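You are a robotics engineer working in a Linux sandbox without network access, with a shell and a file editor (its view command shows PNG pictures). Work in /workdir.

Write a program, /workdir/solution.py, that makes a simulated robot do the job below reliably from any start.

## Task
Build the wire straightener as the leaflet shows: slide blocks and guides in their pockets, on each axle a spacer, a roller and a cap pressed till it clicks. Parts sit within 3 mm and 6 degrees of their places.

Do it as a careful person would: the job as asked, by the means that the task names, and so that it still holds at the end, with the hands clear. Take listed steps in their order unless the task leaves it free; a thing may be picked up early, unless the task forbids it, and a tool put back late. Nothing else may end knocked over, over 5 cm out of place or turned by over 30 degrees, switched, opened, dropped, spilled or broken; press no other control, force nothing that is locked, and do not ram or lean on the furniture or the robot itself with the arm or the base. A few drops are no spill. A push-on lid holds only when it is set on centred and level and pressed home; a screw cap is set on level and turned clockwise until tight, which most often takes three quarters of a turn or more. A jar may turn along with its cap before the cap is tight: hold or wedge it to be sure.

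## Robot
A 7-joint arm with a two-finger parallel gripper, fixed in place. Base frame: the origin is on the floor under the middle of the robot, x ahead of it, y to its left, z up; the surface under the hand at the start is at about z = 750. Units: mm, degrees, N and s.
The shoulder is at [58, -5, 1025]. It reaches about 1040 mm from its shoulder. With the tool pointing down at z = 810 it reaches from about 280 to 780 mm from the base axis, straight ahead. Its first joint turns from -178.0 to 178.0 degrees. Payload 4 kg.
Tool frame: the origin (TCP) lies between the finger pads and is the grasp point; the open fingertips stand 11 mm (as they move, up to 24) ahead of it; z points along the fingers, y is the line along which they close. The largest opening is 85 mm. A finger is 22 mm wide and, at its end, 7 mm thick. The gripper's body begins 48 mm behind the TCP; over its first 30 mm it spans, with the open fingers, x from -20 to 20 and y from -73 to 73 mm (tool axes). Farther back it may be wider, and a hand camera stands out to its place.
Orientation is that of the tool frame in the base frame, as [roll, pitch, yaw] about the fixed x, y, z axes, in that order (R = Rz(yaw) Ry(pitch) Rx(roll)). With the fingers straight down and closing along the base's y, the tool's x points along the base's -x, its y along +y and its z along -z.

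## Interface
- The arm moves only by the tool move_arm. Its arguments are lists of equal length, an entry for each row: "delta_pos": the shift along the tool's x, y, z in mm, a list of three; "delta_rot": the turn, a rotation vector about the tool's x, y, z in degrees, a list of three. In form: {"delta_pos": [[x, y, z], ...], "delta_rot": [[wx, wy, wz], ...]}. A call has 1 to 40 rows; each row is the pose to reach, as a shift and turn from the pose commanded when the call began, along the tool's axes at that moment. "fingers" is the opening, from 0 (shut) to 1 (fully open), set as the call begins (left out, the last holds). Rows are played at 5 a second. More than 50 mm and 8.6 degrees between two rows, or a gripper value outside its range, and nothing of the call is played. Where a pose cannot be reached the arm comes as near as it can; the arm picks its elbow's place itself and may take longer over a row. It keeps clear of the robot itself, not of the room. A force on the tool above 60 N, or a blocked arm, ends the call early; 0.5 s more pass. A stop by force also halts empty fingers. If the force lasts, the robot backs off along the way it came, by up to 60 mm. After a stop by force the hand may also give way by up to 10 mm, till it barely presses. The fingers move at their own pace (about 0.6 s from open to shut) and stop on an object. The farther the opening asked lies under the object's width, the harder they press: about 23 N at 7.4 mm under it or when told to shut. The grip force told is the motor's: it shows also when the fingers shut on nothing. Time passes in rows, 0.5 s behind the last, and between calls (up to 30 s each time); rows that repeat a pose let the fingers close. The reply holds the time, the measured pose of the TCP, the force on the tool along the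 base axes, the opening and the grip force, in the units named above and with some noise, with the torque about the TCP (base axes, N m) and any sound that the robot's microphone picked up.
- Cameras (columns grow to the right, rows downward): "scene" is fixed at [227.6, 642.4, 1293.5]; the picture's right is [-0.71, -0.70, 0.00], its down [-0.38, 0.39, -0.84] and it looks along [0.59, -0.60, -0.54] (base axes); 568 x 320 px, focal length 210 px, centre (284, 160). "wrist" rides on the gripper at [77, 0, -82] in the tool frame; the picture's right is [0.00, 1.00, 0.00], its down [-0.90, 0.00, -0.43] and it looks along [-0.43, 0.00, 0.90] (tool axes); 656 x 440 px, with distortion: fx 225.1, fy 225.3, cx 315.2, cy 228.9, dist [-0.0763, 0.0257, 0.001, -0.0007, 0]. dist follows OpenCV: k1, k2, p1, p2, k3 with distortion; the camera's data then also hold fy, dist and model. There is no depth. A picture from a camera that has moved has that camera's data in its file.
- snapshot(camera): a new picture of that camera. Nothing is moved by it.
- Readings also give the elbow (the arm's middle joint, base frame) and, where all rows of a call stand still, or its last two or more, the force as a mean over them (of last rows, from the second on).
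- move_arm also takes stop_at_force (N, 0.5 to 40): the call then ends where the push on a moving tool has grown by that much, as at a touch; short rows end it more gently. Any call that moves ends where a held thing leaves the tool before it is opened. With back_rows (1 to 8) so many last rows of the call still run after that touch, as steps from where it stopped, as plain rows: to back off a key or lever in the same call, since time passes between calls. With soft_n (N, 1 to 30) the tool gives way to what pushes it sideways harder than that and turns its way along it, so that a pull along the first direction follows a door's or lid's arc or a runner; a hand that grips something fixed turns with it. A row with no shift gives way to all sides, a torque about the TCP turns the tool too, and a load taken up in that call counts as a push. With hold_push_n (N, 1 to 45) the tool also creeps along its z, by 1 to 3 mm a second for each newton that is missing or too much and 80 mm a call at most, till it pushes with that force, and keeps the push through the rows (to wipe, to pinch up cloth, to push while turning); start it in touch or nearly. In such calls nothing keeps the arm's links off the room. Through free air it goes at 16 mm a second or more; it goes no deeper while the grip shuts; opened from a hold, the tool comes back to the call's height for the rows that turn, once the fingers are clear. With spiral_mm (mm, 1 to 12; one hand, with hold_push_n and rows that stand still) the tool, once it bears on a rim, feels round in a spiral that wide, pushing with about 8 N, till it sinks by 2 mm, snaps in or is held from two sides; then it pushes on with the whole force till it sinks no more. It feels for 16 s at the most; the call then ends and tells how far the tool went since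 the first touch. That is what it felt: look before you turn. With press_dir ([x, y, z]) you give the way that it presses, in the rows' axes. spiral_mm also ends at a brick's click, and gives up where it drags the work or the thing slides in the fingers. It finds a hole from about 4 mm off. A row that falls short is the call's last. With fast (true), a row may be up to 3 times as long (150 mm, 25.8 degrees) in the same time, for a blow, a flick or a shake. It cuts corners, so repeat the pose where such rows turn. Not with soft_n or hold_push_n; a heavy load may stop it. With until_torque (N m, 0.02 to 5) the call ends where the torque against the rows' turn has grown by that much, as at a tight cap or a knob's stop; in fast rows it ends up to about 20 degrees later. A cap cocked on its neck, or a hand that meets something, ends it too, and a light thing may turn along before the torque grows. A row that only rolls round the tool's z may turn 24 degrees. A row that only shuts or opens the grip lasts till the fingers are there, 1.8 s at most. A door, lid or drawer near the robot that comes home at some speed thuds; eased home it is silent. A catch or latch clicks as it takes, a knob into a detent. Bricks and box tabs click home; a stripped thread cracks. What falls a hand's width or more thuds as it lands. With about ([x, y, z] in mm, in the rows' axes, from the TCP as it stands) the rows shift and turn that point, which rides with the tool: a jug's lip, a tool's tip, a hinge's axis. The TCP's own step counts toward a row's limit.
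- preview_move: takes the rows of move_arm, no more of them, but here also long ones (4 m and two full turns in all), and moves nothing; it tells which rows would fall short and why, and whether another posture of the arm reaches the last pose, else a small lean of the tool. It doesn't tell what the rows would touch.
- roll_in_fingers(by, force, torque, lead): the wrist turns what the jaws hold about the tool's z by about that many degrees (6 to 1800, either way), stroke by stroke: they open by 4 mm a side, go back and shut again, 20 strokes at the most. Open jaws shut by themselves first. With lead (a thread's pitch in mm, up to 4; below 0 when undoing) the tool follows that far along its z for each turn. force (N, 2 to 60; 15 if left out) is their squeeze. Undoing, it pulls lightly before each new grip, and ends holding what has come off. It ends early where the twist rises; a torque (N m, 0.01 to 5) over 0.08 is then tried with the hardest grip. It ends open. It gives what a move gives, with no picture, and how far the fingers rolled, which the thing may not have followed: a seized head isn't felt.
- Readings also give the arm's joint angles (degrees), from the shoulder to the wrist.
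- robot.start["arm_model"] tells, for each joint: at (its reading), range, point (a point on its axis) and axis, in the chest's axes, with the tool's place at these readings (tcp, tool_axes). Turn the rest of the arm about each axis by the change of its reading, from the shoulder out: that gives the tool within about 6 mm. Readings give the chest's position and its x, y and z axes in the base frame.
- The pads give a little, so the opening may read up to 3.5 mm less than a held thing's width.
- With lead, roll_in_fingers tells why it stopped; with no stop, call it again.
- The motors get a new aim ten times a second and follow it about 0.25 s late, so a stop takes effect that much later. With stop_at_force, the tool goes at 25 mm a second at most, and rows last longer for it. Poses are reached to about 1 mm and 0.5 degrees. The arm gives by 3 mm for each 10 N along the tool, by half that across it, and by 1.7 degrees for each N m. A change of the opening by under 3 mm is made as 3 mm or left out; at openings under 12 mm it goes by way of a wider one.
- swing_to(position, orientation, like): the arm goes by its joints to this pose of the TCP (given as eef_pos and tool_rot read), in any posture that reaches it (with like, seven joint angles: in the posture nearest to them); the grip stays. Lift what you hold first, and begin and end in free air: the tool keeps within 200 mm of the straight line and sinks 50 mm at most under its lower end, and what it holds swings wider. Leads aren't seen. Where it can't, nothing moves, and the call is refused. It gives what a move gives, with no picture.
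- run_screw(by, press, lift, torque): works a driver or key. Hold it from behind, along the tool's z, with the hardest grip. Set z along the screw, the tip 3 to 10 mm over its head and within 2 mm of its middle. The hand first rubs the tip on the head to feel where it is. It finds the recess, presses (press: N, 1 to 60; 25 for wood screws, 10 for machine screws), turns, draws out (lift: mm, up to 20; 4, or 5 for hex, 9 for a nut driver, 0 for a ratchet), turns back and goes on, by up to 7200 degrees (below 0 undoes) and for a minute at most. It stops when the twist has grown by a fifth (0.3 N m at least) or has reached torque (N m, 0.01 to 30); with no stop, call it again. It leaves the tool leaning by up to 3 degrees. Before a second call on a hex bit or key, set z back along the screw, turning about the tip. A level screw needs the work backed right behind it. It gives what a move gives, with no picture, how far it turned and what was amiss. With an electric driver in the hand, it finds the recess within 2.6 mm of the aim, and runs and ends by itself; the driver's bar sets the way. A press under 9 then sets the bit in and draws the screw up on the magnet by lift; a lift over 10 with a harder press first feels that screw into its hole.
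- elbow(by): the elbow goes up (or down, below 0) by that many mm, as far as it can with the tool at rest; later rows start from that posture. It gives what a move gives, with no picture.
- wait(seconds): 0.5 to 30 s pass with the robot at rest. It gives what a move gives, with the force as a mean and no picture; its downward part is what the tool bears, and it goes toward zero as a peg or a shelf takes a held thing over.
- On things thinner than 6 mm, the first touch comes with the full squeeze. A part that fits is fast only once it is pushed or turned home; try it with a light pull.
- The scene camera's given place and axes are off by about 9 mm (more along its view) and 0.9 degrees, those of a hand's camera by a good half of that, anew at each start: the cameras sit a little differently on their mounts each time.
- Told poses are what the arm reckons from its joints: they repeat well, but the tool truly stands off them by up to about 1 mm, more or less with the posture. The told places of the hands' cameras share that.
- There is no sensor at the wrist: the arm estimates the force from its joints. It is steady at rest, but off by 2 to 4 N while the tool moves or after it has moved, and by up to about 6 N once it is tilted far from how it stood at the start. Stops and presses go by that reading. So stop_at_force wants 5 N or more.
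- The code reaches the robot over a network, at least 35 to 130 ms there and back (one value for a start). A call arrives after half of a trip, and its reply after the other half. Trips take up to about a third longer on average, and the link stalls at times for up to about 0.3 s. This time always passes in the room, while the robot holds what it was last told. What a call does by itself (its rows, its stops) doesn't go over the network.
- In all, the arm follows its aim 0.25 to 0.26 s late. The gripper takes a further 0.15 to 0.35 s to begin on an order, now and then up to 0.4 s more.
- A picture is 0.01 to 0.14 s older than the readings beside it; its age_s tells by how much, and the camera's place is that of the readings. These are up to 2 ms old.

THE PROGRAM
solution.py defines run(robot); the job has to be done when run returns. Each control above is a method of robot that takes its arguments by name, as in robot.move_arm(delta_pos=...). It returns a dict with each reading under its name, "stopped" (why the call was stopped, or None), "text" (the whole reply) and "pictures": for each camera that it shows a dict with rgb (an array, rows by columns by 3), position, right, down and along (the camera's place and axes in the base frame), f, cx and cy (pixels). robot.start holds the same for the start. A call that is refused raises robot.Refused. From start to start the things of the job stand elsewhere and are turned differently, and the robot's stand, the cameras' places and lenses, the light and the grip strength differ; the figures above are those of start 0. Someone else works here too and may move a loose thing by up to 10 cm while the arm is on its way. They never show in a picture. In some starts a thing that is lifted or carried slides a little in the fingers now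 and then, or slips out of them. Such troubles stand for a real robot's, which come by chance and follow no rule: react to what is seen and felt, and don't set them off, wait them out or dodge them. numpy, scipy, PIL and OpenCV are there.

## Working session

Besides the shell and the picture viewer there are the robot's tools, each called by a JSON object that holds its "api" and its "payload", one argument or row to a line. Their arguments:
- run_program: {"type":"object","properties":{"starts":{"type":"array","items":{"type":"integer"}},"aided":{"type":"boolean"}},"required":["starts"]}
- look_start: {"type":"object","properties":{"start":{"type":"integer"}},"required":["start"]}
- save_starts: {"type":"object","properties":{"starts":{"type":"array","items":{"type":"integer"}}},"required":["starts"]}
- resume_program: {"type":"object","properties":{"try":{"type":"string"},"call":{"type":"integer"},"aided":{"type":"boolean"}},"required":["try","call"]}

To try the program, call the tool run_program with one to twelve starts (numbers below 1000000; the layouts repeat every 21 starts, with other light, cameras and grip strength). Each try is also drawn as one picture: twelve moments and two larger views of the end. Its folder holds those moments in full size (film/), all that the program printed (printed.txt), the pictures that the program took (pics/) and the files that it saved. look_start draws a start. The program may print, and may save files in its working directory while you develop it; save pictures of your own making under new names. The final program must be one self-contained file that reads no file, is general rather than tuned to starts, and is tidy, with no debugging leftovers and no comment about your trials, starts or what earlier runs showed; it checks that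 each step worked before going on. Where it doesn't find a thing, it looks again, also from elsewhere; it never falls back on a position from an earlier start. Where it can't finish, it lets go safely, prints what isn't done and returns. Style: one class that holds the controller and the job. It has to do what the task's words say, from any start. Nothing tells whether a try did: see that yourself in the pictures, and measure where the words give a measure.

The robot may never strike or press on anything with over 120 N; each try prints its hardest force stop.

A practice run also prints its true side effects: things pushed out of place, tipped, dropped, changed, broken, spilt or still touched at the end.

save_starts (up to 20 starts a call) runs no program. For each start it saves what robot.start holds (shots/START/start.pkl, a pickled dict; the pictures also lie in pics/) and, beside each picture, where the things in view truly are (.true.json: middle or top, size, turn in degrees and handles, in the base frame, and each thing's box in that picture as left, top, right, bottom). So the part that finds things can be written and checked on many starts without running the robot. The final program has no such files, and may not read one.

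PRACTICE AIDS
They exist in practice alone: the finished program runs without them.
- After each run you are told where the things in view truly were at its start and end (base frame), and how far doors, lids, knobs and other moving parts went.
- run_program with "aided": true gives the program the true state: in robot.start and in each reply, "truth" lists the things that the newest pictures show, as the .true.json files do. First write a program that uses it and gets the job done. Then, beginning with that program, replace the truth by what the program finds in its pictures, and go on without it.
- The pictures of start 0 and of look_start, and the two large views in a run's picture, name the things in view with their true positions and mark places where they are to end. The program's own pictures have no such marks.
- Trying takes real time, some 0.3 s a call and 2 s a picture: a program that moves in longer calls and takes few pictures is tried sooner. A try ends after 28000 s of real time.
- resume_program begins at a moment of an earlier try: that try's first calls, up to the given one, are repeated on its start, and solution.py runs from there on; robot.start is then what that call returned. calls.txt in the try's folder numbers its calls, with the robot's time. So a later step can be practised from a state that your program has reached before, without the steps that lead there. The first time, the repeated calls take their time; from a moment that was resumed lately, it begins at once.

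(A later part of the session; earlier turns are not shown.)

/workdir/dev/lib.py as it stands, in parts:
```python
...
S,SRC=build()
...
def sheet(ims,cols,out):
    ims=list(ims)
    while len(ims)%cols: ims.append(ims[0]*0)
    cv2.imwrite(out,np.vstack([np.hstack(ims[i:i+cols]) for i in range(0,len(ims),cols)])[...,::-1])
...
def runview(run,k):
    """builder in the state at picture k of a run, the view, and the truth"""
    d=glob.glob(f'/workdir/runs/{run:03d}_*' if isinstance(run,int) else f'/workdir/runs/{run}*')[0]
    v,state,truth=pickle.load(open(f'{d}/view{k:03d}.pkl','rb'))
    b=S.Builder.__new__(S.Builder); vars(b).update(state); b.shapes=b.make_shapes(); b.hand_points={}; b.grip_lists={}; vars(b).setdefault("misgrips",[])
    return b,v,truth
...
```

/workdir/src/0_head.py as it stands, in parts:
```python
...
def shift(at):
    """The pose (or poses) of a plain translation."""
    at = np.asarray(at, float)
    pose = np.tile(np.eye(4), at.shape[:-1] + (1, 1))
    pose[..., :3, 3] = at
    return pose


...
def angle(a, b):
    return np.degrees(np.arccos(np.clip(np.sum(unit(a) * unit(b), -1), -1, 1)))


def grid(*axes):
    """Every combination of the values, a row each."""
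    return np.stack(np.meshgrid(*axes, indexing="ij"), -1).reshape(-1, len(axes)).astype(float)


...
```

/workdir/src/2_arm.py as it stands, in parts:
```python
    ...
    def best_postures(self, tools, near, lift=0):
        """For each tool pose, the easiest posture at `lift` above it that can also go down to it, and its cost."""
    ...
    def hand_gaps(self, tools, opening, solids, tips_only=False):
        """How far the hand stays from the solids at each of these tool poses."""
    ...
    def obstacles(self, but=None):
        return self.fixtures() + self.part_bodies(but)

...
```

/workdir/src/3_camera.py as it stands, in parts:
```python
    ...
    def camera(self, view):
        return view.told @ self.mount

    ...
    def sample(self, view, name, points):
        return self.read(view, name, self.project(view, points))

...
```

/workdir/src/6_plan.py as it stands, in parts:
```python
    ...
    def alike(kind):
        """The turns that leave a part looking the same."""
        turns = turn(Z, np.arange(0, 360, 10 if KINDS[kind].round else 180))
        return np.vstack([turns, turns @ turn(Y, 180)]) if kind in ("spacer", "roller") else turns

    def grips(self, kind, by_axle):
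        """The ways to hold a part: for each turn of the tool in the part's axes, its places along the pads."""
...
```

View /tmp/a.png

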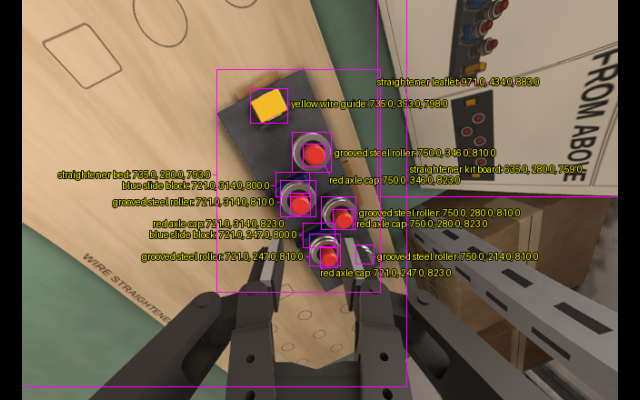

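```bash
cd /workdir/dev; export OMP_NUM_THREADS=1 OPENBLAS_NUM_THREADS=1; cat > t_tmp.py <<'E'
from lib import *
for k in (49,56,63,70):
    b,v,truth=runview('019_start112',k); print(k,b.tool[:3,3],b.tool[:3,2],b.tool[:3,0],b.joints,b.hand_gaps(b.tool[None],b.opening,b.obstacles()))
b,v,truth=runview('019_start112',56); cv2.imwrite('/tmp/a.png',v.rgb[...,::-1])
b,v,truth=runview('019_start124',65)
p=[p for p in b.loose if p.kind=='roller'][0]; print(p.pose[:3,3],b.shoulder)
sol=b.obstacles(p)
for g in b.grips('roller',False):
    m=g.tools[g.costs.argmin()]; P=p.pose@b.alike('roller'); T=P@m
    tilt=S.angle(T[:,:3,2],-S.Z); ok=tilt<62
    if not ok.any(): continue
    c=b.best_postures(T,S.EASY_POSTURE,S.LIFT)[1]; c0=b.best_postures(T,S.EASY_POSTURE,0)[1]
    rows=np.flatnonzero(ok&np.isfinite(c0))
    out=[]
    for i in rows:
        gaps=b.hand_gaps(P[i]@g.tools,g.width+4,sol,True); j=np.argmin(g.costs+100*(gaps<1.1))
        way=S.shift(np.outer([0,10,25,45],S.Z))@P[i]@g.tools[j]
        gg=[b.hand_gaps(way,g.width+5,[s]).min() for s in b.furniture]
        if min(gg)>-6: out.append((int(np.degrees(np.arctan2(T[i,1,2],T[i,0,2]))),int(T[i,2,0]>0),round(float(c[i]),1),np.round(gg).astype(int).tolist(),round(float(gaps[j]),1)))
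    if out: print(round(float(tilt[ok].min())),g.width,round(float(g.costs.min()),1),out)
E
python t_tmp.py; cd ..; grep -h "stopped in" runs/01[6-9]*/log.txt | grep -o "'stop_at_force': [0-9]*" | sort | uniq -c; grep -H "'stop_at_force': 1[02]}.*stopped in" runs/01[0-9]*/log.txt | cut -c1-170
```

```text
49 [816.4 -30.7 826.6] [ 0.26  0.06 -0.96] [-0.97  0.02 -0.26] [   9.6   67.4   46.3   44.   -51.6   67.6 -157.2] [7.02]
56 [816.4 -30.2 826.5] [ 0.26  0.09 -0.96] [-0.96 -0.02 -0.27] [   4.7   64.8   30.9   44.1  -38.8   63.5 -158. ] [5.89]
63 [817.  -29.5 827.6] [ 0.27  0.1  -0.96] [-0.96  0.02 -0.27] [   4.7   64.9   31.4   44.1  -40.    63.7 -159.4] [6.84]
70 [780.9 -42.7 833.2] [ 0.5  -0.02 -0.87] [-0.12  0.99 -0.09] [-14.2  51.7 -19.4  78.1  33.1  24.6  77.2] [20.]
[769.35 521.05 755.76] [  59.9    0.1 1024.9]
      4 'stop_at_force': 10
      4 'stop_at_force': 14
     24 'stop_at_force': 6
    415 'stop_at_force': 8
runs/011_start2/log.txt:        #1517 move_arm [-7.1 -0.2 29.3] {'stop_at_force': 10} -> [728.2 292.  851.4] F[1.8 0.5 0.1] w0.0 stopped in row 3: the held thing left the
runs/012_start7/log.txt:        #258 move_arm [ 7.8  1.5 26. ] {'stop_at_force': 10} -> [817.4 -27.  827.8] F[-5.9  1.  -1.2] w31.7 stopped in row 2: the force on the too
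runs/017_start115/log.txt:        #76 move_arm [23.  -0.4 23.1] {'stop_at_force': 10} -> [516.  257.8 820.4] F[ 0.4 -0.3  2.9] w31.9 stopped in row 3: the force on the to
runs/019_start112/log.txt:        #213 move_arm [ 4.4  1.5 23.5] {'stop_at_force': 10} -> [818.2 -30.  826.3] F[-5.5 -0.3  0.3] w32.0 stopped in row 2: the force on the t
runs/019_start112/log.txt:        #236 move_arm [ 4.7  0.3 23.2] {'stop_at_force': 10} -> [817.6 -30.2 823.2] F[-0.5  0.1 -0.6] w32.0 stopped in row 2: the force on the t
runs/019_start112/log.txt:        #259 move_arm [ 5.6 -1.4 24.1] {'stop_at_force': 10} -> [817.4 -27.7 822.5] F[-4.7  1.6 -0.4] w32.0 stopped in row 2: the force on the t
```

View /tmp/a.png

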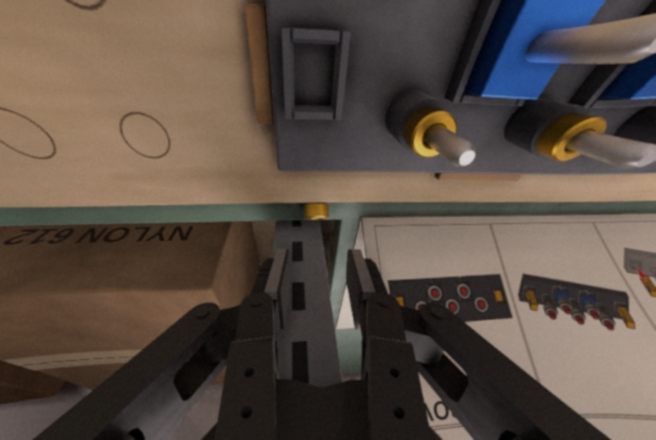

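```bash
cd /workdir/dev; export OMP_NUM_THREADS=1 OPENBLAS_NUM_THREADS=1; cat > t_tmp.py <<'E'
from lib import *
ims=[]
for k in (45,46,47,48,50,51):
    b,v,truth=runview('019_start112',k); print(k,b.camera(v)[:3,3]); ims.append(cv2.resize(v.rgb,None,fx=.65,fy=.65,interpolation=cv2.INTER_AREA))
sheet(ims,3,'/tmp/a.png')
V=[runview('019_start112',k)[1] for k in list(range(45,64))]
for v in V: v.maps={}
for x in range(820,862,3):
    P=S.grid([x],np.arange(-70,-10,1.),np.arange(740,830,1.))
    vals=np.array([np.where(b.sample(v,'clear',P)>.99,b.sample(v,'rgb',P).mean(-1),np.nan) for v in V])
    vals/=np.nanmean(vals,1,keepdims=True)
    print(x,round(float(np.nanmean(np.nanstd(vals,0))),3),end='; ')
E
python t_tmp.py 2>&1 | grep -v Warn
```

```text
45 [775.11 -35.6  929.44]
46 [705.12 -44.63 893.75]
47 [816.62  63.23 958.43]
48 [ 775.42 -124.63  897.82]
50 [ 775.92    7.84 1016.56]
51 [ 777.92 -158.03  982.28]
820 0.344; 823 0.347; 826 0.336; 829 0.32; 832 0.308; 835 0.315; 838 0.32; 841 0.278; 844 0.206; 847 0.211; 850 0.247; 853 0.27; 856 0.286; 859 0.301; 
```

View /tmp/a.png

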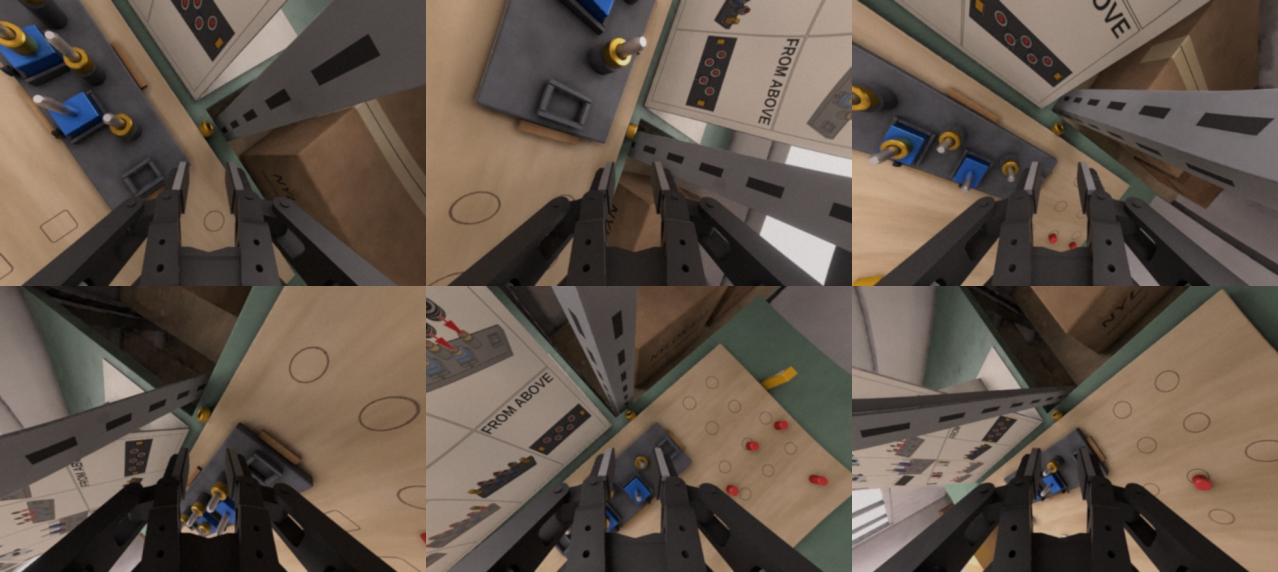

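```bash
cd /workdir; ls; ls dev runs | head -100; wc -l src/*; cat src/0_head.py src/1_init.py src/2_arm.py
```

```text
__pycache__
dev
pics
runs
shots
solution.py
src
start0
dev:
__pycache__
ba.py
bedm.py
bedm2.py
collect_tail.py
e1.py
ed.py
fing.py
geo.py
lg.sh
lib.py
mini.py
mk.sh
mounts.pkl
sheet.py
src_v1
src_v2
t_bed.py
t_board.py
t_cal.py
t_carton.py
t_cast.py
t_cover.py
t_ends.py
t_held.py
t_hyp.py
t_lean.py
t_lean2.py
t_one.py
t_plan.py
t_route.py
t_scan.py
t_show.py
t_sign.py
t_slides.py
t_survey.py
t_tmp.py
tail.py

runs:
002_start0
003_start0
004_start0
005_start0
006_start0
007_start1
007_start5
008_start10
008_start11
008_start12
008_start13
008_start14
008_start15
008_start17
008_start2
008_start3
008_start6
008_start7
008_start8
009_start4
010_start4
011_start15
011_start2
011_start7
012_start2
012_start7
015_start134
015_start140
015_start143
016_start117
016_start131
016_start134
017_start1
017_start111
017_start115
017_start116
017_start139
017_start3
018_start114
018_start115
018_start120
018_start123
018_start124
018_start126
018_start139
018_start16
019_start107
019_start112
019_start123
019_start124
019_start17
019_start6
  124 src/0_head.py
   30 src/1_init.py
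  263 src/2_arm.py
  180 src/3_camera.py
  137 src/4_shapes.py
  278 src/5_find.py
  144 src/6_plan.py
  326 src/7_job.py
 1482 total
"""Builds the wire straightener: slide blocks, spacers, rollers, caps and guides, in the leaflet's order.

The hand camera is first calibrated on the markings of the kit board. The board, the bed and the parts are then found
by fitting their shapes to its pictures. Parts that are tipped over or hard to reach are stood up on a free spot first.
Poses are 4 x 4 matrices in the base frame; units are mm, degrees and N.
"""
from itertools import product, takewhile
from types import SimpleNamespace

import cv2
import numpy as np
from scipy.optimize import least_squares
from scipy.spatial import ConvexHull
from scipy.spatial.transform import Rotation

X, Y, Z = np.eye(3)
inv, norm = np.linalg.inv, np.linalg.norm

MOST_MISSES, MOST_TRIES, MOST_PRESSES, MOST_SETBACKS = 5, 12, 2, 45  # in a grip, for a slot, for a cap, in all

# The arm and the hand.
UPPER_ARM, FOREARM, HAND = 420.8, 314.4, 309.5
SHOULDER_OFFSET, ELBOW_OFFSET = 11.8, 12.8
JOINT_LOW = np.array([-165, -118, -165, 18, -100, 8, -165])
JOINT_HIGH = np.array([165, 118, 165, 138, 100, 110, 165])
EASY_POSTURE = np.array([15, 55, 0, 60, 0, 50, 0])
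SWIVELS = np.array([0, -15, 15, -30, 30, -45, 45])
FULL_OPENING = 85.0
PAD_HALF_WIDTH, PAD_LENGTH = 11, 37
LIFT = 45  # how far over a grip the hand arrives and leaves
CLEAR_HEIGHT = 150  # of the tool over the table, clear of the kit
FINGER_REACH = ([0, 17, 34, 51, 68, 85], [23.9, 24.1, 23.1, 20.6, 16.6, 10.7])  # opening, tips ahead of the TCP

# The kit. A part's origin is the middle of its body and its z is its axis; the bed's origin is under its middle.
BOARD_SIZE = (350, 660, 12)
BED_SIZE = (90, 260, 14)
AXLE_RADIUS, AXLE_TOP, BOSS_TOP, POCKET_RIM = 4, 63, 32, 22
FIXED_AXLES = [(14, 66), (14, 0), (14, -66)]
BLOCK_POCKETS = [(-14, 33), (-14, -33)]
GUIDE_POCKETS = [(0, 112), (0, -112)]
CARTON_SIZE = (220, 240, 110)
SURVEY_ROW = (-350, -180, 0, 170, 320)  # where the camera looks, along the board
FREE_BEHIND = 35  # behind the board, up to the shelf and the leaflet
WOOD = np.array([0.405, 0.333, 0.262])  # the board's shares of red, green and blue in white light
RING_RADII = (6.8, 10.2)  # the dark seal in a roller's face
EYELET_HEIGHT = 11.5  # above a guide's middle
# seat: height in the bed; entry: depth of its way in; rights: a tilt from which it still settles upright
KINDS = {
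    "block": SimpleNamespace(size=(32, 26, 18), round=False, bevel=0.5, colour="blue", seat=23.0, entry=8, rights=20),
    "spacer": SimpleNamespace(size=(18, 18, 10), round=True, bevel=0.8, colour="yellow", seat=37.0, entry=31, rights=30),
    "roller": SimpleNamespace(size=(32, 32, 12), round=True, bevel=0.5, colour="dark", seat=48.0, entry=21, rights=35),
    "cap": SimpleNamespace(size=(16, 16, 13), round=True, bevel=1.0, colour="red", seat=60.5, entry=9, rights=24),
    "guide": SimpleNamespace(size=(22, 16, 45), round=False, bevel=0.5, colour="yellow", seat=36.5, entry=8, rights=0),
}


def shift(at):
    """The pose (or poses) of a plain translation."""
    at = np.asarray(at, float)
    pose = np.tile(np.eye(4), at.shape[:-1] + (1, 1))
    pose[..., :3, 3] = at
    return pose


def turn(axis, degrees=1.0):
    """The pose (or poses) of a plain rotation."""
    vector = np.asarray(degrees, float)[..., None] * axis
    pose = shift(0 * vector)
    pose[..., :3, :3] = Rotation.from_rotvec(vector.reshape(-1, 3), degrees=True).as_matrix().reshape(
        vector.shape + (3,))
    return pose


def carry(pose, points):
    """Points given in a pose's own axes, in the axes that the pose is given in."""
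    return points @ np.swapaxes(pose[..., :3, :3], -1, -2) + pose[..., None, :3, 3]


def unit(vectors):
    return vectors / np.maximum(norm(vectors, axis=-1, keepdims=True), 1e-9)


def angle(a, b):
    return np.degrees(np.arccos(np.clip(np.sum(unit(a) * unit(b), -1), -1, 1)))


def grid(*axes):
    """Every combination of the values, a row each."""
    return np.stack(np.meshgrid(*axes, indexing="ij"), -1).reshape(-1, len(axes)).astype(float)


def circle(radius, z, count=24):
    turns = np.arange(count) * 2 * np.pi / count
    return np.c_[radius * np.cos(turns), radius * np.sin(turns), np.full(count, z)]


def ramp(values, zero, one):
    return np.clip((values - zero) / (one - zero), 0, 1)


def leeway(axis, along, across):
    """The weights that let a vector stray this far along an axis and across it."""
    share = np.outer(unit(axis), unit(axis))
    return share / along ** 2 + (np.eye(3) - share) / across ** 2


def solid(pose, size, cylinder=False):
    return SimpleNamespace(pose=pose, half=np.asarray(size, float) / 2, cylinder=cylinder)


def span(pose, x, y, z):
    """The box that fills these ranges of a pose's axes."""
    return solid(pose @ shift(np.mean([x, y, z], 1)), np.ptp([x, y, z], axis=1))


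# How far a fitted shape may shift (mm) and turn (degrees) from its first guess.
RESTING = leeway(Z, 0.5, 20), leeway(Z, 40, 0.3)
NEARBY = leeway(Z, 0.5, 3), leeway(Z, 3, 0.3)
LEANING = leeway(Z, 0.4, 20), leeway(Z, 40, 40)
FREE = leeway(Z, 20, 20), leeway(Z, 40, 40)
# Where a part is aimed, from its slot as seen, after each further miss.
AIM_OFFSETS = np.vstack([0 * Z, 0 * Z, circle(1.4, 0, 6)[[0, 3, 1, 4, 2, 5]], 0 * Z, circle(2.8, 0, 8)])


class Builder:
    """The controller and the job."""

    def __init__(self, robot):
        self.robot = robot
        self.clicked = False
        self.lag = 0.0  # how far the tool is kept above the pose that the arm aims for
        self.off_centre = 0.0  # where the fingers meet, along the tool's y
        self.note(robot.start)
        points = robot.start["arm_model"]["point"]
        self.shoulder = np.add(robot.start["chest position"], [points[0][0], points[0][1], points[1][2]])
        self.mount = np.eye(4)  # the camera's true pose in its told one
        self.lens = (inv(self.tool) @ self.make_view(robot.start["pictures"]["wrist"]).told)[:3, 3]
        self.white = np.ones(3)  # the gains that take out the camera's colour cast
        self.shapes = self.make_shapes()
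        self.hand_points, self.grip_lists = {}, {}
        self.random = np.random.default_rng(0)
        self.table = 750.0
        self.board = self.bed = self.held = None
        self.oriented = False  # whether the camera's place, the board and the bed are known
        self.focus = self.target = None  # the place where a part is being fetched, and the slot that is being filled
        self.stage = "block"  # the kind of part that is being fitted
        self.furniture, self.loose = [], []
        self.troubles = []  # the places where fetching a part went wrong
        self.misgrips = []  # the places and tool poses of picks that didn't work
        axles = FIXED_AXLES + BLOCK_POCKETS
        self.slots = [SimpleNamespace(kind=kind, at=np.array(at, float), filled=False, tries=0, misses=0, presses=0)
                      for kind, places in zip(KINDS, (BLOCK_POCKETS, axles, axles, axles, GUIDE_POCKETS))
                      for at in places]

    # ---------------------------------------------------------------- the arm

    def note(self, reply):
        """Takes over the readings of a reply."""
        self.tool = shift(reply["eef_pos"])
        self.tool[:3, :3] = Rotation.from_euler("xyz", reply["tool_rot"], degrees=True).as_matrix()
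        self.joints = np.array(reply["joint angles"], float)
        self.opening = reply["grip_width"]
        self.force = np.array(reply["wrist_force"], float)
        self.clicked |= any(sound in str(reply.get("heard")) for sound in ("snap", "click"))
        return reply

    def move(self, goal, step=35.0, rest=1, **options):
        """Moves the tool straight to a pose; tells whether it got there without a stop."""
        delta = inv(self.tool) @ goal
        way, twist = delta[:3, 3], Rotation.from_matrix(delta[:3, :3]).as_rotvec(degrees=True)
        rows = min(int(max(norm(way) / step, norm(twist) / 6)) + 1, 40 - rest)
        share = np.minimum(np.arange(1, rows + rest + 1) / rows, 1)[:, None]
        reply = self.robot.move_arm(delta_pos=(share * way).tolist(), delta_rot=(share * twist).tolist(), **options)
        stopped = self.note(reply)["stopped"]
        self.lag = 0.0 if stopped else self.lag + self.tool[2, 3] - goal[2, 3]
        return not stopped

    def settle(self, goal, **options):
        """Moves to a pose and takes out what the joints' friction leaves over."""
        for slack in (0.6, 0.8, 1.0):
            if not self.move(goal, **options):
                return False
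            if norm(self.tool[:2, 3] - goal[:2, 3]) < slack and abs(self.tool[2, 3] - goal[2, 3]) < slack:
                break
        return True

    def fingers(self, opening):
        still = [[0.0, 0.0, 0.0]] * 4
        self.note(self.robot.move_arm(delta_pos=still, delta_rot=still,
                                      fingers=float(np.clip(opening / FULL_OPENING, 0, 1))))

    def postures(self, tools):
        """Joint angles (pose, posture, joint) for tool poses, and each posture's strain: inf where it's out of range."""
        wrist = (tools[:, :3, 3] - HAND * tools[:, :3, 2] - self.shoulder)[:, None]
        far, out = norm(wrist, axis=-1, keepdims=True), unit(wrist)
        up = unit(Z - out[..., 2:] * out)
        along = np.minimum((UPPER_ARM ** 2 - FOREARM ** 2 + far ** 2) / (2 * far), UPPER_ARM)
        swivel = np.radians(SWIVELS)[:, None]
        elbow = along * out + np.sqrt(UPPER_ARM ** 2 - along ** 2) * (
            np.cos(swivel) * up + np.sin(swivel) * np.cross(up, out))

        def aim(vector):
            return np.degrees(np.arctan2(vector[..., 1], vector[..., 0])), angle(vector, Z)

        q1, q2 = aim(elbow)
        link = (turn(Z, q1) @ turn(Y, q2))[..., :3, :3]
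        q3, q4 = aim(np.einsum("nkij,nki->nkj", link, wrist - elbow))
        link = link @ (turn(Z, q3) @ turn(Y, q4))[..., :3, :3]
        hand = np.swapaxes(link, -1, -2) @ tools[:, None, :3, :3]
        q5, q6 = aim(hand[..., :, 2])
        q7 = np.degrees(np.arctan2(hand[..., 2, 1], hand[..., 2, 0]))
        joints = np.stack([q1, q2, -q3, q4, -q5, q6, q7], -1)
        room = np.minimum(joints - JOINT_LOW, JOINT_HIGH - joints)
        strain = np.sum(np.maximum(1 - room / 14, 0) ** 2, -1) + 0.5 * (SWIVELS / 45) ** 2 + 0.3 * (q5 / 90) ** 2
        return joints, np.where(room.min(-1) > 0, strain, np.inf)

    def best_postures(self, tools, near, lift=0):
        """For each tool pose, the easiest posture at `lift` above it that can also go down to it, and its cost."""
        joints, strain = self.postures(shift(lift * Z) @ tools)
        if lift:
            low, low_strain = self.postures(tools)
            strain = np.where(abs(low - joints).max(-1) < 45, np.maximum(strain, low_strain), np.inf)
        cost = strain + abs(joints - near).max(-1) / 200
        rows, best = np.arange(len(tools)), cost.argmin(1)
        return joints[rows, best], cost[rows, best]

    def forward(self, joints):
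        """The tool poses at these joint angles."""
        q = joints.T
        return (shift(self.shoulder) @ turn(Z, q[0]) @ turn(Y, q[1]) @ shift([0, -SHOULDER_OFFSET, UPPER_ARM])
                @ turn(Z, -q[2]) @ turn(Y, q[3]) @ shift([0, ELBOW_OFFSET, FOREARM]) @ turn(Z, -q[4])
                @ turn(Y, q[5]) @ turn(Z, 180 - q[6]) @ shift(HAND * Z))

    def clearance(self, tools, solids):
        """How far the hand and its load stay from the solids at each of these tool poses."""
        gaps = self.hand_gaps(tools, self.opening, solids)
        if self.held:
            gaps = np.minimum(gaps, self.gaps(carry(tools @ self.held.grip, self.corners(self.held.kind)), solids))
        return gaps

    def passage(self, start, end, solids):
        """The motion, if any, whose way between two (pose, joints) stations is clear and no tighter than at its ends."""
        turns = abs(end[1] - start[1])
        share = np.linspace(0, 1, 8 + int(turns[:4].max() + turns.max() / 6))[:, None]
        line = start[0][:3, 3] + share * (end[0][:3, 3] - start[0][:3, 3])
        arc = self.forward(start[1] + share * (end[1] - start[1]))
        arc[:, :3, 3] += (1 - share) * (line[0] - arc[0, :3, 3]) + share * (line[-1] - arc[-1, :3, 3])
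        ways = [(self.swing, arc, 0.1)]
        if np.allclose(start[0][:3, :3], end[0][:3, :3]) and turns.max() < 45:
            ways.append((self.glide, shift(line - line[0]) @ start[0], 0.0))
        for motion, tools, stray in ways:
            gaps = self.clearance(tools, solids)
            wanted = np.min([gaps[k] - 1 + stray * norm(tools[:, :3, 3] - line[k], axis=1) for k in (0, -1)], 0)
            if ((gaps > np.minimum(wanted, 12)).all() and norm(tools[:, :3, 3] - line, axis=1).max() < 160
                    and tools[:, 2, 3].min() > line[:, 2].min() - 35):
                return motion
        return None

    def travel(self, goal, joints):
        """Goes to a pose in the given posture, by way of higher and nearer stations where the direct way is barred.

        Tells whether there was a way.
        """
        def raised(pose, near, by):
            inward = unit((self.shoulder - pose[:3, 3]) * [1, 1, 0])
            poses = shift(by * Z + np.outer([0, 0.5, 1, 1.5], by * inward)) @ pose
            found, costs = self.best_postures(poses, near)
            costs[self.clearance(poses, solids) < 15] = np.inf
            best = np.argmin(costs + ([0, 0.1, 0.2, 0.3] if by < 50 else [0.3, 0.15, 0, 0.1]))
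            return [(poses[best], found[best])] if np.isfinite(costs[best]) else []

        def routes():
            start, end = (self.tool, self.joints), (goal, joints)
            yield [start, end]
            halfway = (start[1] + end[1]) / 2
            for by in (20, 45, 80, 130, 180):
                first, last = raised(*start, by), raised(*end, by)
                middle = raised(self.forward(halfway[None])[0], halfway, by)
                for stations in (first, last, middle, first + last, first + middle + last):
                    if stations:
                        yield [start, *stations, end]

        solids = self.obstacles()
        for route in routes():
            motions = list(takewhile(bool, (self.passage(a, b, solids) for a, b in zip(route, route[1:]))))
            if len(motions) == len(route) - 1 and motions[0](*route[1]):
                return all(motion(*station) for motion, station in zip(motions[1:], route[2:]))
        return False

    def glide(self, pose, _joints):
        """Goes in a straight line to a pose near by."""
        if not self.move(pose, step=12, stop_at_force=12):
            raise RuntimeError("the hand was stopped on its way")
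        return True

    def swing(self, pose, joints):
        """Goes by the joints to a pose; tells whether the arm found a way."""
        turned = Rotation.from_matrix(pose[:3, :3]).as_euler("xyz", degrees=True)
        try:
            reply = self.robot.swing_to(position=pose[:3, 3].tolist(), orientation=turned.tolist(), like=joints.tolist())
        except self.robot.Refused:
            return False
        self.lag = 0.0
        if self.note(reply)["stopped"]:
            raise RuntimeError(f"a swing was cut short: {reply['stopped']}")
        return True

    @staticmethod
    def facing(yaw, tilt):
        """The tool pointing down, with its tip tilted away from the camera's side, and turned about the vertical."""
        return turn(Z, yaw) @ turn(Y, 180 - np.asarray(tilt))

    # ---------------------------------------------------------------- room for the hand

    @staticmethod
    def hand_solids(opening):
        """The hand in its own axes: pads, finger links, knuckles and body, then wrist and cameras."""
        half, tip, own = opening / 2, np.interp(opening, *FINGER_REACH), np.eye(4)
        boxes = []
        for x, y, z in (((-11, 11), (0, 7), (-37, 0)), ((-7.5, 7.5), (7, 13), (-26, -6)),
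                        ((-9, 9), (7, 17), (-42, -26)), ((-16, 16), (1, 31), (-62, -39))):
            boxes += [span(own, x, side * (half + np.array(y)), tip + np.array(z)) for side in (-1, 1)]
        return boxes + [span(own, (-20, 20), (-73, 73), (-100, -50)), span(own, (-42, 42), (-42, 42), (-330, -78)),
                        span(own, (62, 108), (-24, 24), (-122, -68)), span(own, (35, 82), (-48, 48), (-172, -135))]

    def hand_gaps(self, tools, opening, solids, tips_only=False):
        """How far the hand stays from the solids at each of these tool poses."""
        key = round(opening), tips_only
        if key not in self.hand_points:
            points = []
            for box in self.hand_solids(key[0])[:2 if tips_only else None]:
                pitch = 5.5 if box.half.max() < 19 and box.half.min() < 4 else 6 + box.half.max() / 6
                ticks = grid(*(np.linspace(-1, 1, int(2 * half / pitch + 1.9)) for half in box.half))
                sides = np.sum(abs(ticks) == 1, 1)
                keep = (sides > 1) & (ticks[:, 2] > 0) if tips_only else sides > 0
                points.append(carry(box.pose, ticks[keep] * box.half))
            self.hand_points[key] = np.vstack(points)
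        return self.gaps(carry(tools, self.hand_points[key]), solids)

    @staticmethod
    def gaps(clouds, solids, beyond=20.0):
        """The least distance of each point cloud from the solids (below 0 inside), as far as `beyond`."""
        points = np.ascontiguousarray(clouds.reshape(-1, 3).T)
        least = np.full(points.shape[1], float(beyond))
        low, high = points.min(1, initial=np.inf), points.max(1, initial=-np.inf)
        for body in solids:
            middle, extent = body.pose[:3, 3], abs(body.pose[:3, :3]) @ body.half + beyond
            if (low > middle + extent).any() or (high < middle - extent).any():
                continue
            near = np.flatnonzero(points[2] < middle[2] + extent[2])
            for axis in (1, 0):
                near = near[abs(points[axis, near] - middle[axis]) < extent[axis]]
            local = abs(body.pose[:3, :3].T @ (points[:, near] - middle[:, None]))
            if body.cylinder:
                local[0], local[1] = np.hypot(local[0], local[1]), 0
            over = local - body.half[:, None]
            least[near] = np.minimum(least[near], norm(np.maximum(over, 0), axis=0) + np.minimum(over.max(0), 0))
        return least.reshape(clouds.shape[:-1]).min(-1)

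    @staticmethod
    def part_solids(kind, pose):
        spec = KINDS[kind]
        solids = [solid(pose, spec.size, spec.round)]
        if kind == "block":
            length = AXLE_TOP - BOSS_TOP
            solids.append(solid(pose @ shift((spec.size[2] + length) / 2 * Z), (2 * AXLE_RADIUS,) * 2 + (length,), True))
        return solids

    def corners(self, kind):
        """Points on the outside of a part, in its own axes."""
        points = self.shapes[kind].vertices
        return np.vstack([points, (AXLE_TOP - KINDS[kind].seat) * Z]) if kind == "block" else points

    def slabs(self):
        """The board and the bed's plate, as far as they have been found."""
        return [solid(pose @ shift(height * Z), size) for pose, height, size in
                ((self.board, 0, BOARD_SIZE), (self.bed, BED_SIZE[2] / 2, BED_SIZE)) if pose is not None]

    def bed_fittings(self):
        """The cleats that hold the bed, and its bosses, axles and pocket rims."""
        if self.bed is None:
            return []
        solids = []
        for side in (-1, 1):
            solids += [span(self.bed, (46 * side, 55 * side), (-32, 32), (0, 6.5)),
                       span(self.bed, (-22, 22), (131 * side, 140 * side), (0, 6.5))]
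        for x, y in FIXED_AXLES:
            solids += [solid(self.bed @ shift([x, y, top / 2]), (across, across, top), True)
                       for across, top in ((20, BOSS_TOP), (2 * AXLE_RADIUS, AXLE_TOP))]
        for kind, pockets in (("block", BLOCK_POCKETS), ("guide", GUIDE_POCKETS)):
            long, wide = np.array(KINDS[kind].size[:2]) / 2 + 4
            for pocket, side in product(pockets, (-1, 1)):
                at = self.bed @ shift([*pocket, 0])
                solids += [span(at, (side * long, side * (long - 3.5)), (-wide, wide), (0, POCKET_RIM)),
                           span(at, (-long, long), (side * wide, side * (wide - 3.5)), (0, POCKET_RIM))]
        return solids

    def fixtures(self):
        table = span(np.eye(4), (0, 1500), (-1500, 1500), (0, self.table))
        return [table] + self.furniture + self.slabs() + self.bed_fittings()

    def fitted_bodies(self, but=None):
        return [body for slot in self.slots if slot.filled and slot is not but and self.bed is not None
                for body in self.part_solids(slot.kind, self.seat(slot))]

    def part_bodies(self, but=None):
        """The loose and the fitted parts, leaving out one loose part or one slot's part."""
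        return self.fitted_bodies(but) + [body for part in self.loose if part is not but
                                          for body in self.part_solids(part.kind, part.pose)]

    def obstacles(self, but=None):
        return self.fixtures() + self.part_bodies(but)

    def seat(self, slot):
        """The pose of a part in this slot."""
        return self.bed @ shift([*slot.at, KINDS[slot.kind].seat])
```

```bash
cd /workdir; cat src/6_plan.py
```

```text
    # ---------------------------------------------------------------- planning grips

    @staticmethod
    def alike(kind):
        """The turns that leave a part looking the same."""
        turns = turn(Z, np.arange(0, 360, 10 if KINDS[kind].round else 180))
        return np.vstack([turns, turns @ turn(Y, 180)]) if kind in ("spacer", "roller") else turns

    def grips(self, kind, by_axle):
        """The ways to hold a part: for each turn of the tool in the part's axes, its places along the pads."""
        if (kind, by_axle) in self.grip_lists:
            return self.grip_lists[kind, by_axle]
        spec, found = KINDS[kind], []
        own = self.part_solids(kind, np.eye(4))
        if by_axle:
            sides = [(own[1].pose @ turn(Z, yaw), 2 * own[1].half, 1.0) for yaw in range(0, 180, 15)]
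        else:
            sides = [(np.eye(4), spec.size, 0.0)] + [(turn(Z, 90), spec.size, 0.2)] * (not spec.round)
            sides += [(turn(X, 90), spec.size, 0.5)] * (kind != "block")
        for (side, size, penalty), tilt in product(sides, np.arange(-180, 180, 10 if by_axle else 5)):
            long, width, high = size if by_axle else abs(np.array(size) @ side[:3, :3]).round()
            on_line = by_axle or (spec.round and side[2, 2] > 0.5)
            face = grid([0] if on_line else np.arange(0.5 - long / 2, long / 2), [0], np.arange(0.5 - high / 2, high / 2))
            if spec.round and not on_line:
                face = face[norm(face, axis=1) < long / 2]
            lean = turn(Y, 180 - tilt)
            face = face @ lean[:3, :3]
            places = grid(np.arange(-12, 13, 3), [0], face[:, 2].min() + np.arange(4, 22, 1.25))
            beside = face - places[:, None]
            covered = np.sum((abs(beside[..., 0]) < PAD_HALF_WIDTH - 2.5) & (beside[..., 2] < 0), 1)
            hold = covered if on_line else np.sqrt(covered) * 0.7
            tools = side @ lean @ shift(places - np.interp(width, *FINGER_REACH) * Z)
            costs = penalty + 10 / np.clip(hold, 1, 13) + (places[:, 0] / 14) ** 2 + 0.004 * places[:, 2]
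            good = (hold > 3) & (self.hand_gaps(tools, width + 6, own, True) > 2.4)
            if good.any():
                found.append(SimpleNamespace(tools=tools[good], costs=costs[good], width=width))
        self.grip_lists[kind, by_axle] = found
        return found

    def room(self, tools, width, solids, own):
        """The widest extra opening, and the cost of the tightness, with which the hand can come down to a tool pose."""
        fixed, parts = solids
        way = shift(np.outer([0, 10, 25, LIFT], Z)) @ tools
        for extra, penalty in ((14, 0), (9, 0.3), (5, 0.9)):
            gaps = [min(self.hand_gaps(way, opening, group).min() for opening in (width, width + extra))
                    for group in (fixed, parts)]
            if min(gaps) > 0.9 and self.hand_gaps(way, width + extra, own).min() > 1.9:
                return extra, penalty + max(5 - gaps[1], 0) * 0.25
        return 0, np.inf

    def misgrips_at(self, part):
        """The tool poses with which picking has already failed where this part is."""
        return [tool for place, tool in self.misgrips if norm(place - part.pose[:3, 3]) < 10]

    def plan(self, part, goals, goal_costs, most_tilt, worth, by_axle=False):
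        """The best grip with which a part can be both picked up and put down at one of the goals."""
        poses = part.pose @ self.alike(part.kind), goals
        solids = self.fixtures(), self.part_bodies(part)
        options = []
        for grip in self.grips(part.kind, by_axle):
            middle, ends = grip.tools[grip.costs.argmin()], []
            for tools, limit in zip((poses[0] @ middle, goals @ middle), (62, most_tilt)):
                tilts = angle(tools[:, :3, 2], -Z)
                ends.append(np.where(tilts < limit, (tilts / 45) ** 2, np.inf))
            if max(costs.min() for costs in ends) < np.inf:
                for pose, costs in zip(poses, ends):
                    fit = np.isfinite(costs)
                    costs[fit] += self.best_postures(pose[fit] @ middle, EASY_POSTURE, LIFT)[1]
                for tool in self.misgrips_at(part):
                    ends[0] += ramp(angle((poses[0] @ middle)[:, :3, 0], tool[:3, 0]), 70, 0)
                ends[1] += goal_costs(goals @ middle)
                options.append((grip.costs.min() + ends[0].min() + ends[1].min(), grip, ends))
        best = None
        for bound, grip, ends in sorted(options, key=lambda option: option[0]):
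            if bound >= worth:
                break
            tables, extras = [], [{}, {}]
            for pose, costs in zip(poses, ends):
                fit = np.flatnonzero(costs < worth)
                gaps = self.hand_gaps(pose[fit, None] @ grip.tools, grip.width + 4, solids[0] + solids[1], True)
                tables.append(np.full((len(pose), len(grip.tools)), np.inf))
                tables[-1][fit] = np.where(gaps > 1.1, costs[fit, None] + 0.8 * np.maximum(2 - gaps, 0), np.inf)
            while True:
                totals = grip.costs + tables[0].min(0) + tables[1].min(0)
                place = totals.argmin()
                if totals[place] >= worth:
                    break
                rows = [table[:, place].argmin() for table in tables]
                unchecked = [k for k in (0, 1) if rows[k] not in extras[k]]
                if not unchecked:
                    worth = totals[place]
                    best = SimpleNamespace(start=poses[0][rows[0]], goal=goals[rows[1]], tool=grip.tools[place],
                                           width=grip.width, extras=[extras[k][rows[k]] for k in (0, 1)])
                    break
                k = unchecked[0]
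                pose = poses[k][rows[k]]
                extras[k][rows[k]], cost = self.room(pose @ grip.tools[place], grip.width, solids,
                                                     self.part_solids(part.kind, pose))
                tables[k][rows[k]] += cost
        return best

    def plan_fitting(self, part, slot):
        """A plan to bring a part straight into its slot, best with the camera looking down on it there."""
        def view_costs(tools):
            return angle(tools[:, :3, :3] @ (self.lens - 20 * Z), Z) / 40

        goals = self.seat(slot) @ turn(Z, np.arange(0, 360, 10 if KINDS[part.kind].round else 180))
        return self.plan(part, goals, view_costs, 36, 4.3 + 0.3 * slot.tries)

    def free_spots(self, but=None):
        """Three spots on the board that are clear of everything and easy to reach."""
        points = carry(self.board, grid(np.arange(-135, 20, 15), np.arange(-285, 286, 15), [BOARD_SIZE[2] / 2]))
        free = self.gaps(points[:, None] + 8 * Z, self.part_bodies(but) + self.slabs()[1:] + self.furniture, 90)
        reach = norm((points - self.shoulder)[:, :2], axis=1)
        costs = abs(reach - 520) / 6 - free + norm(points - self.bed[:3, 3], axis=1) / 20
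        spots = []
        for _ in range(3):
            spots.append(points[costs.argmin()])
            costs[norm(points - spots[-1], axis=1) < 70] = np.inf
        return spots

    def free_poses(self, kind, but=None):
        """Poses on the free spots of the board, by ways to rest: standing first, then tilted, then lying."""
        spec = KINDS[kind]
        spins = turn(Z, np.arange(0, 360, 30 if spec.round else 90))
        rests = [np.eye(4)[None]] + [turn(Y, spec.rights * share) @ spins for share in (0.5, 1) if spec.rights]
        rests += [turn(Y, tilt) @ spins for tilt in ((90, 102, 112, 180) if kind == "cap" else (90,))]
        places = shift(self.free_spots(but))[:, None, None] @ turn(Z, np.arange(0, 360, 20))[:, None]
        return [(places @ shift(np.outer(-carry(turns, self.corners(kind))[..., 2].min(1), Z)) @ turns).reshape(-1, 4, 4)
                for turns in rests]

    def plan_staging(self, part):
        """A plan to put a part on a free spot: standing if it can be, else lying so that it can be stood up from there."""
        for by_axle, goals in product((False, True)[:1 + (part.kind == "block")], self.free_poses(part.kind, part)):
            costs = np.zeros(len(goals))
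            if abs(goals[0, 2, 2]) < 0.5:
                lifting = shift(goals[:, :3, 3]) @ self.facing(np.degrees(np.arctan2(*goals[:, 1::-1, 2].T)), -50)
                for tools in (lifting, lifting @ turn(Z, 180)):
                    costs += np.minimum(self.best_postures(tools, EASY_POSTURE, LIFT)[1], 3)
            plan = self.plan(part, goals, lambda tools: costs, 56, 12.0, by_axle)
            if plan:
                return plan
        return None
```

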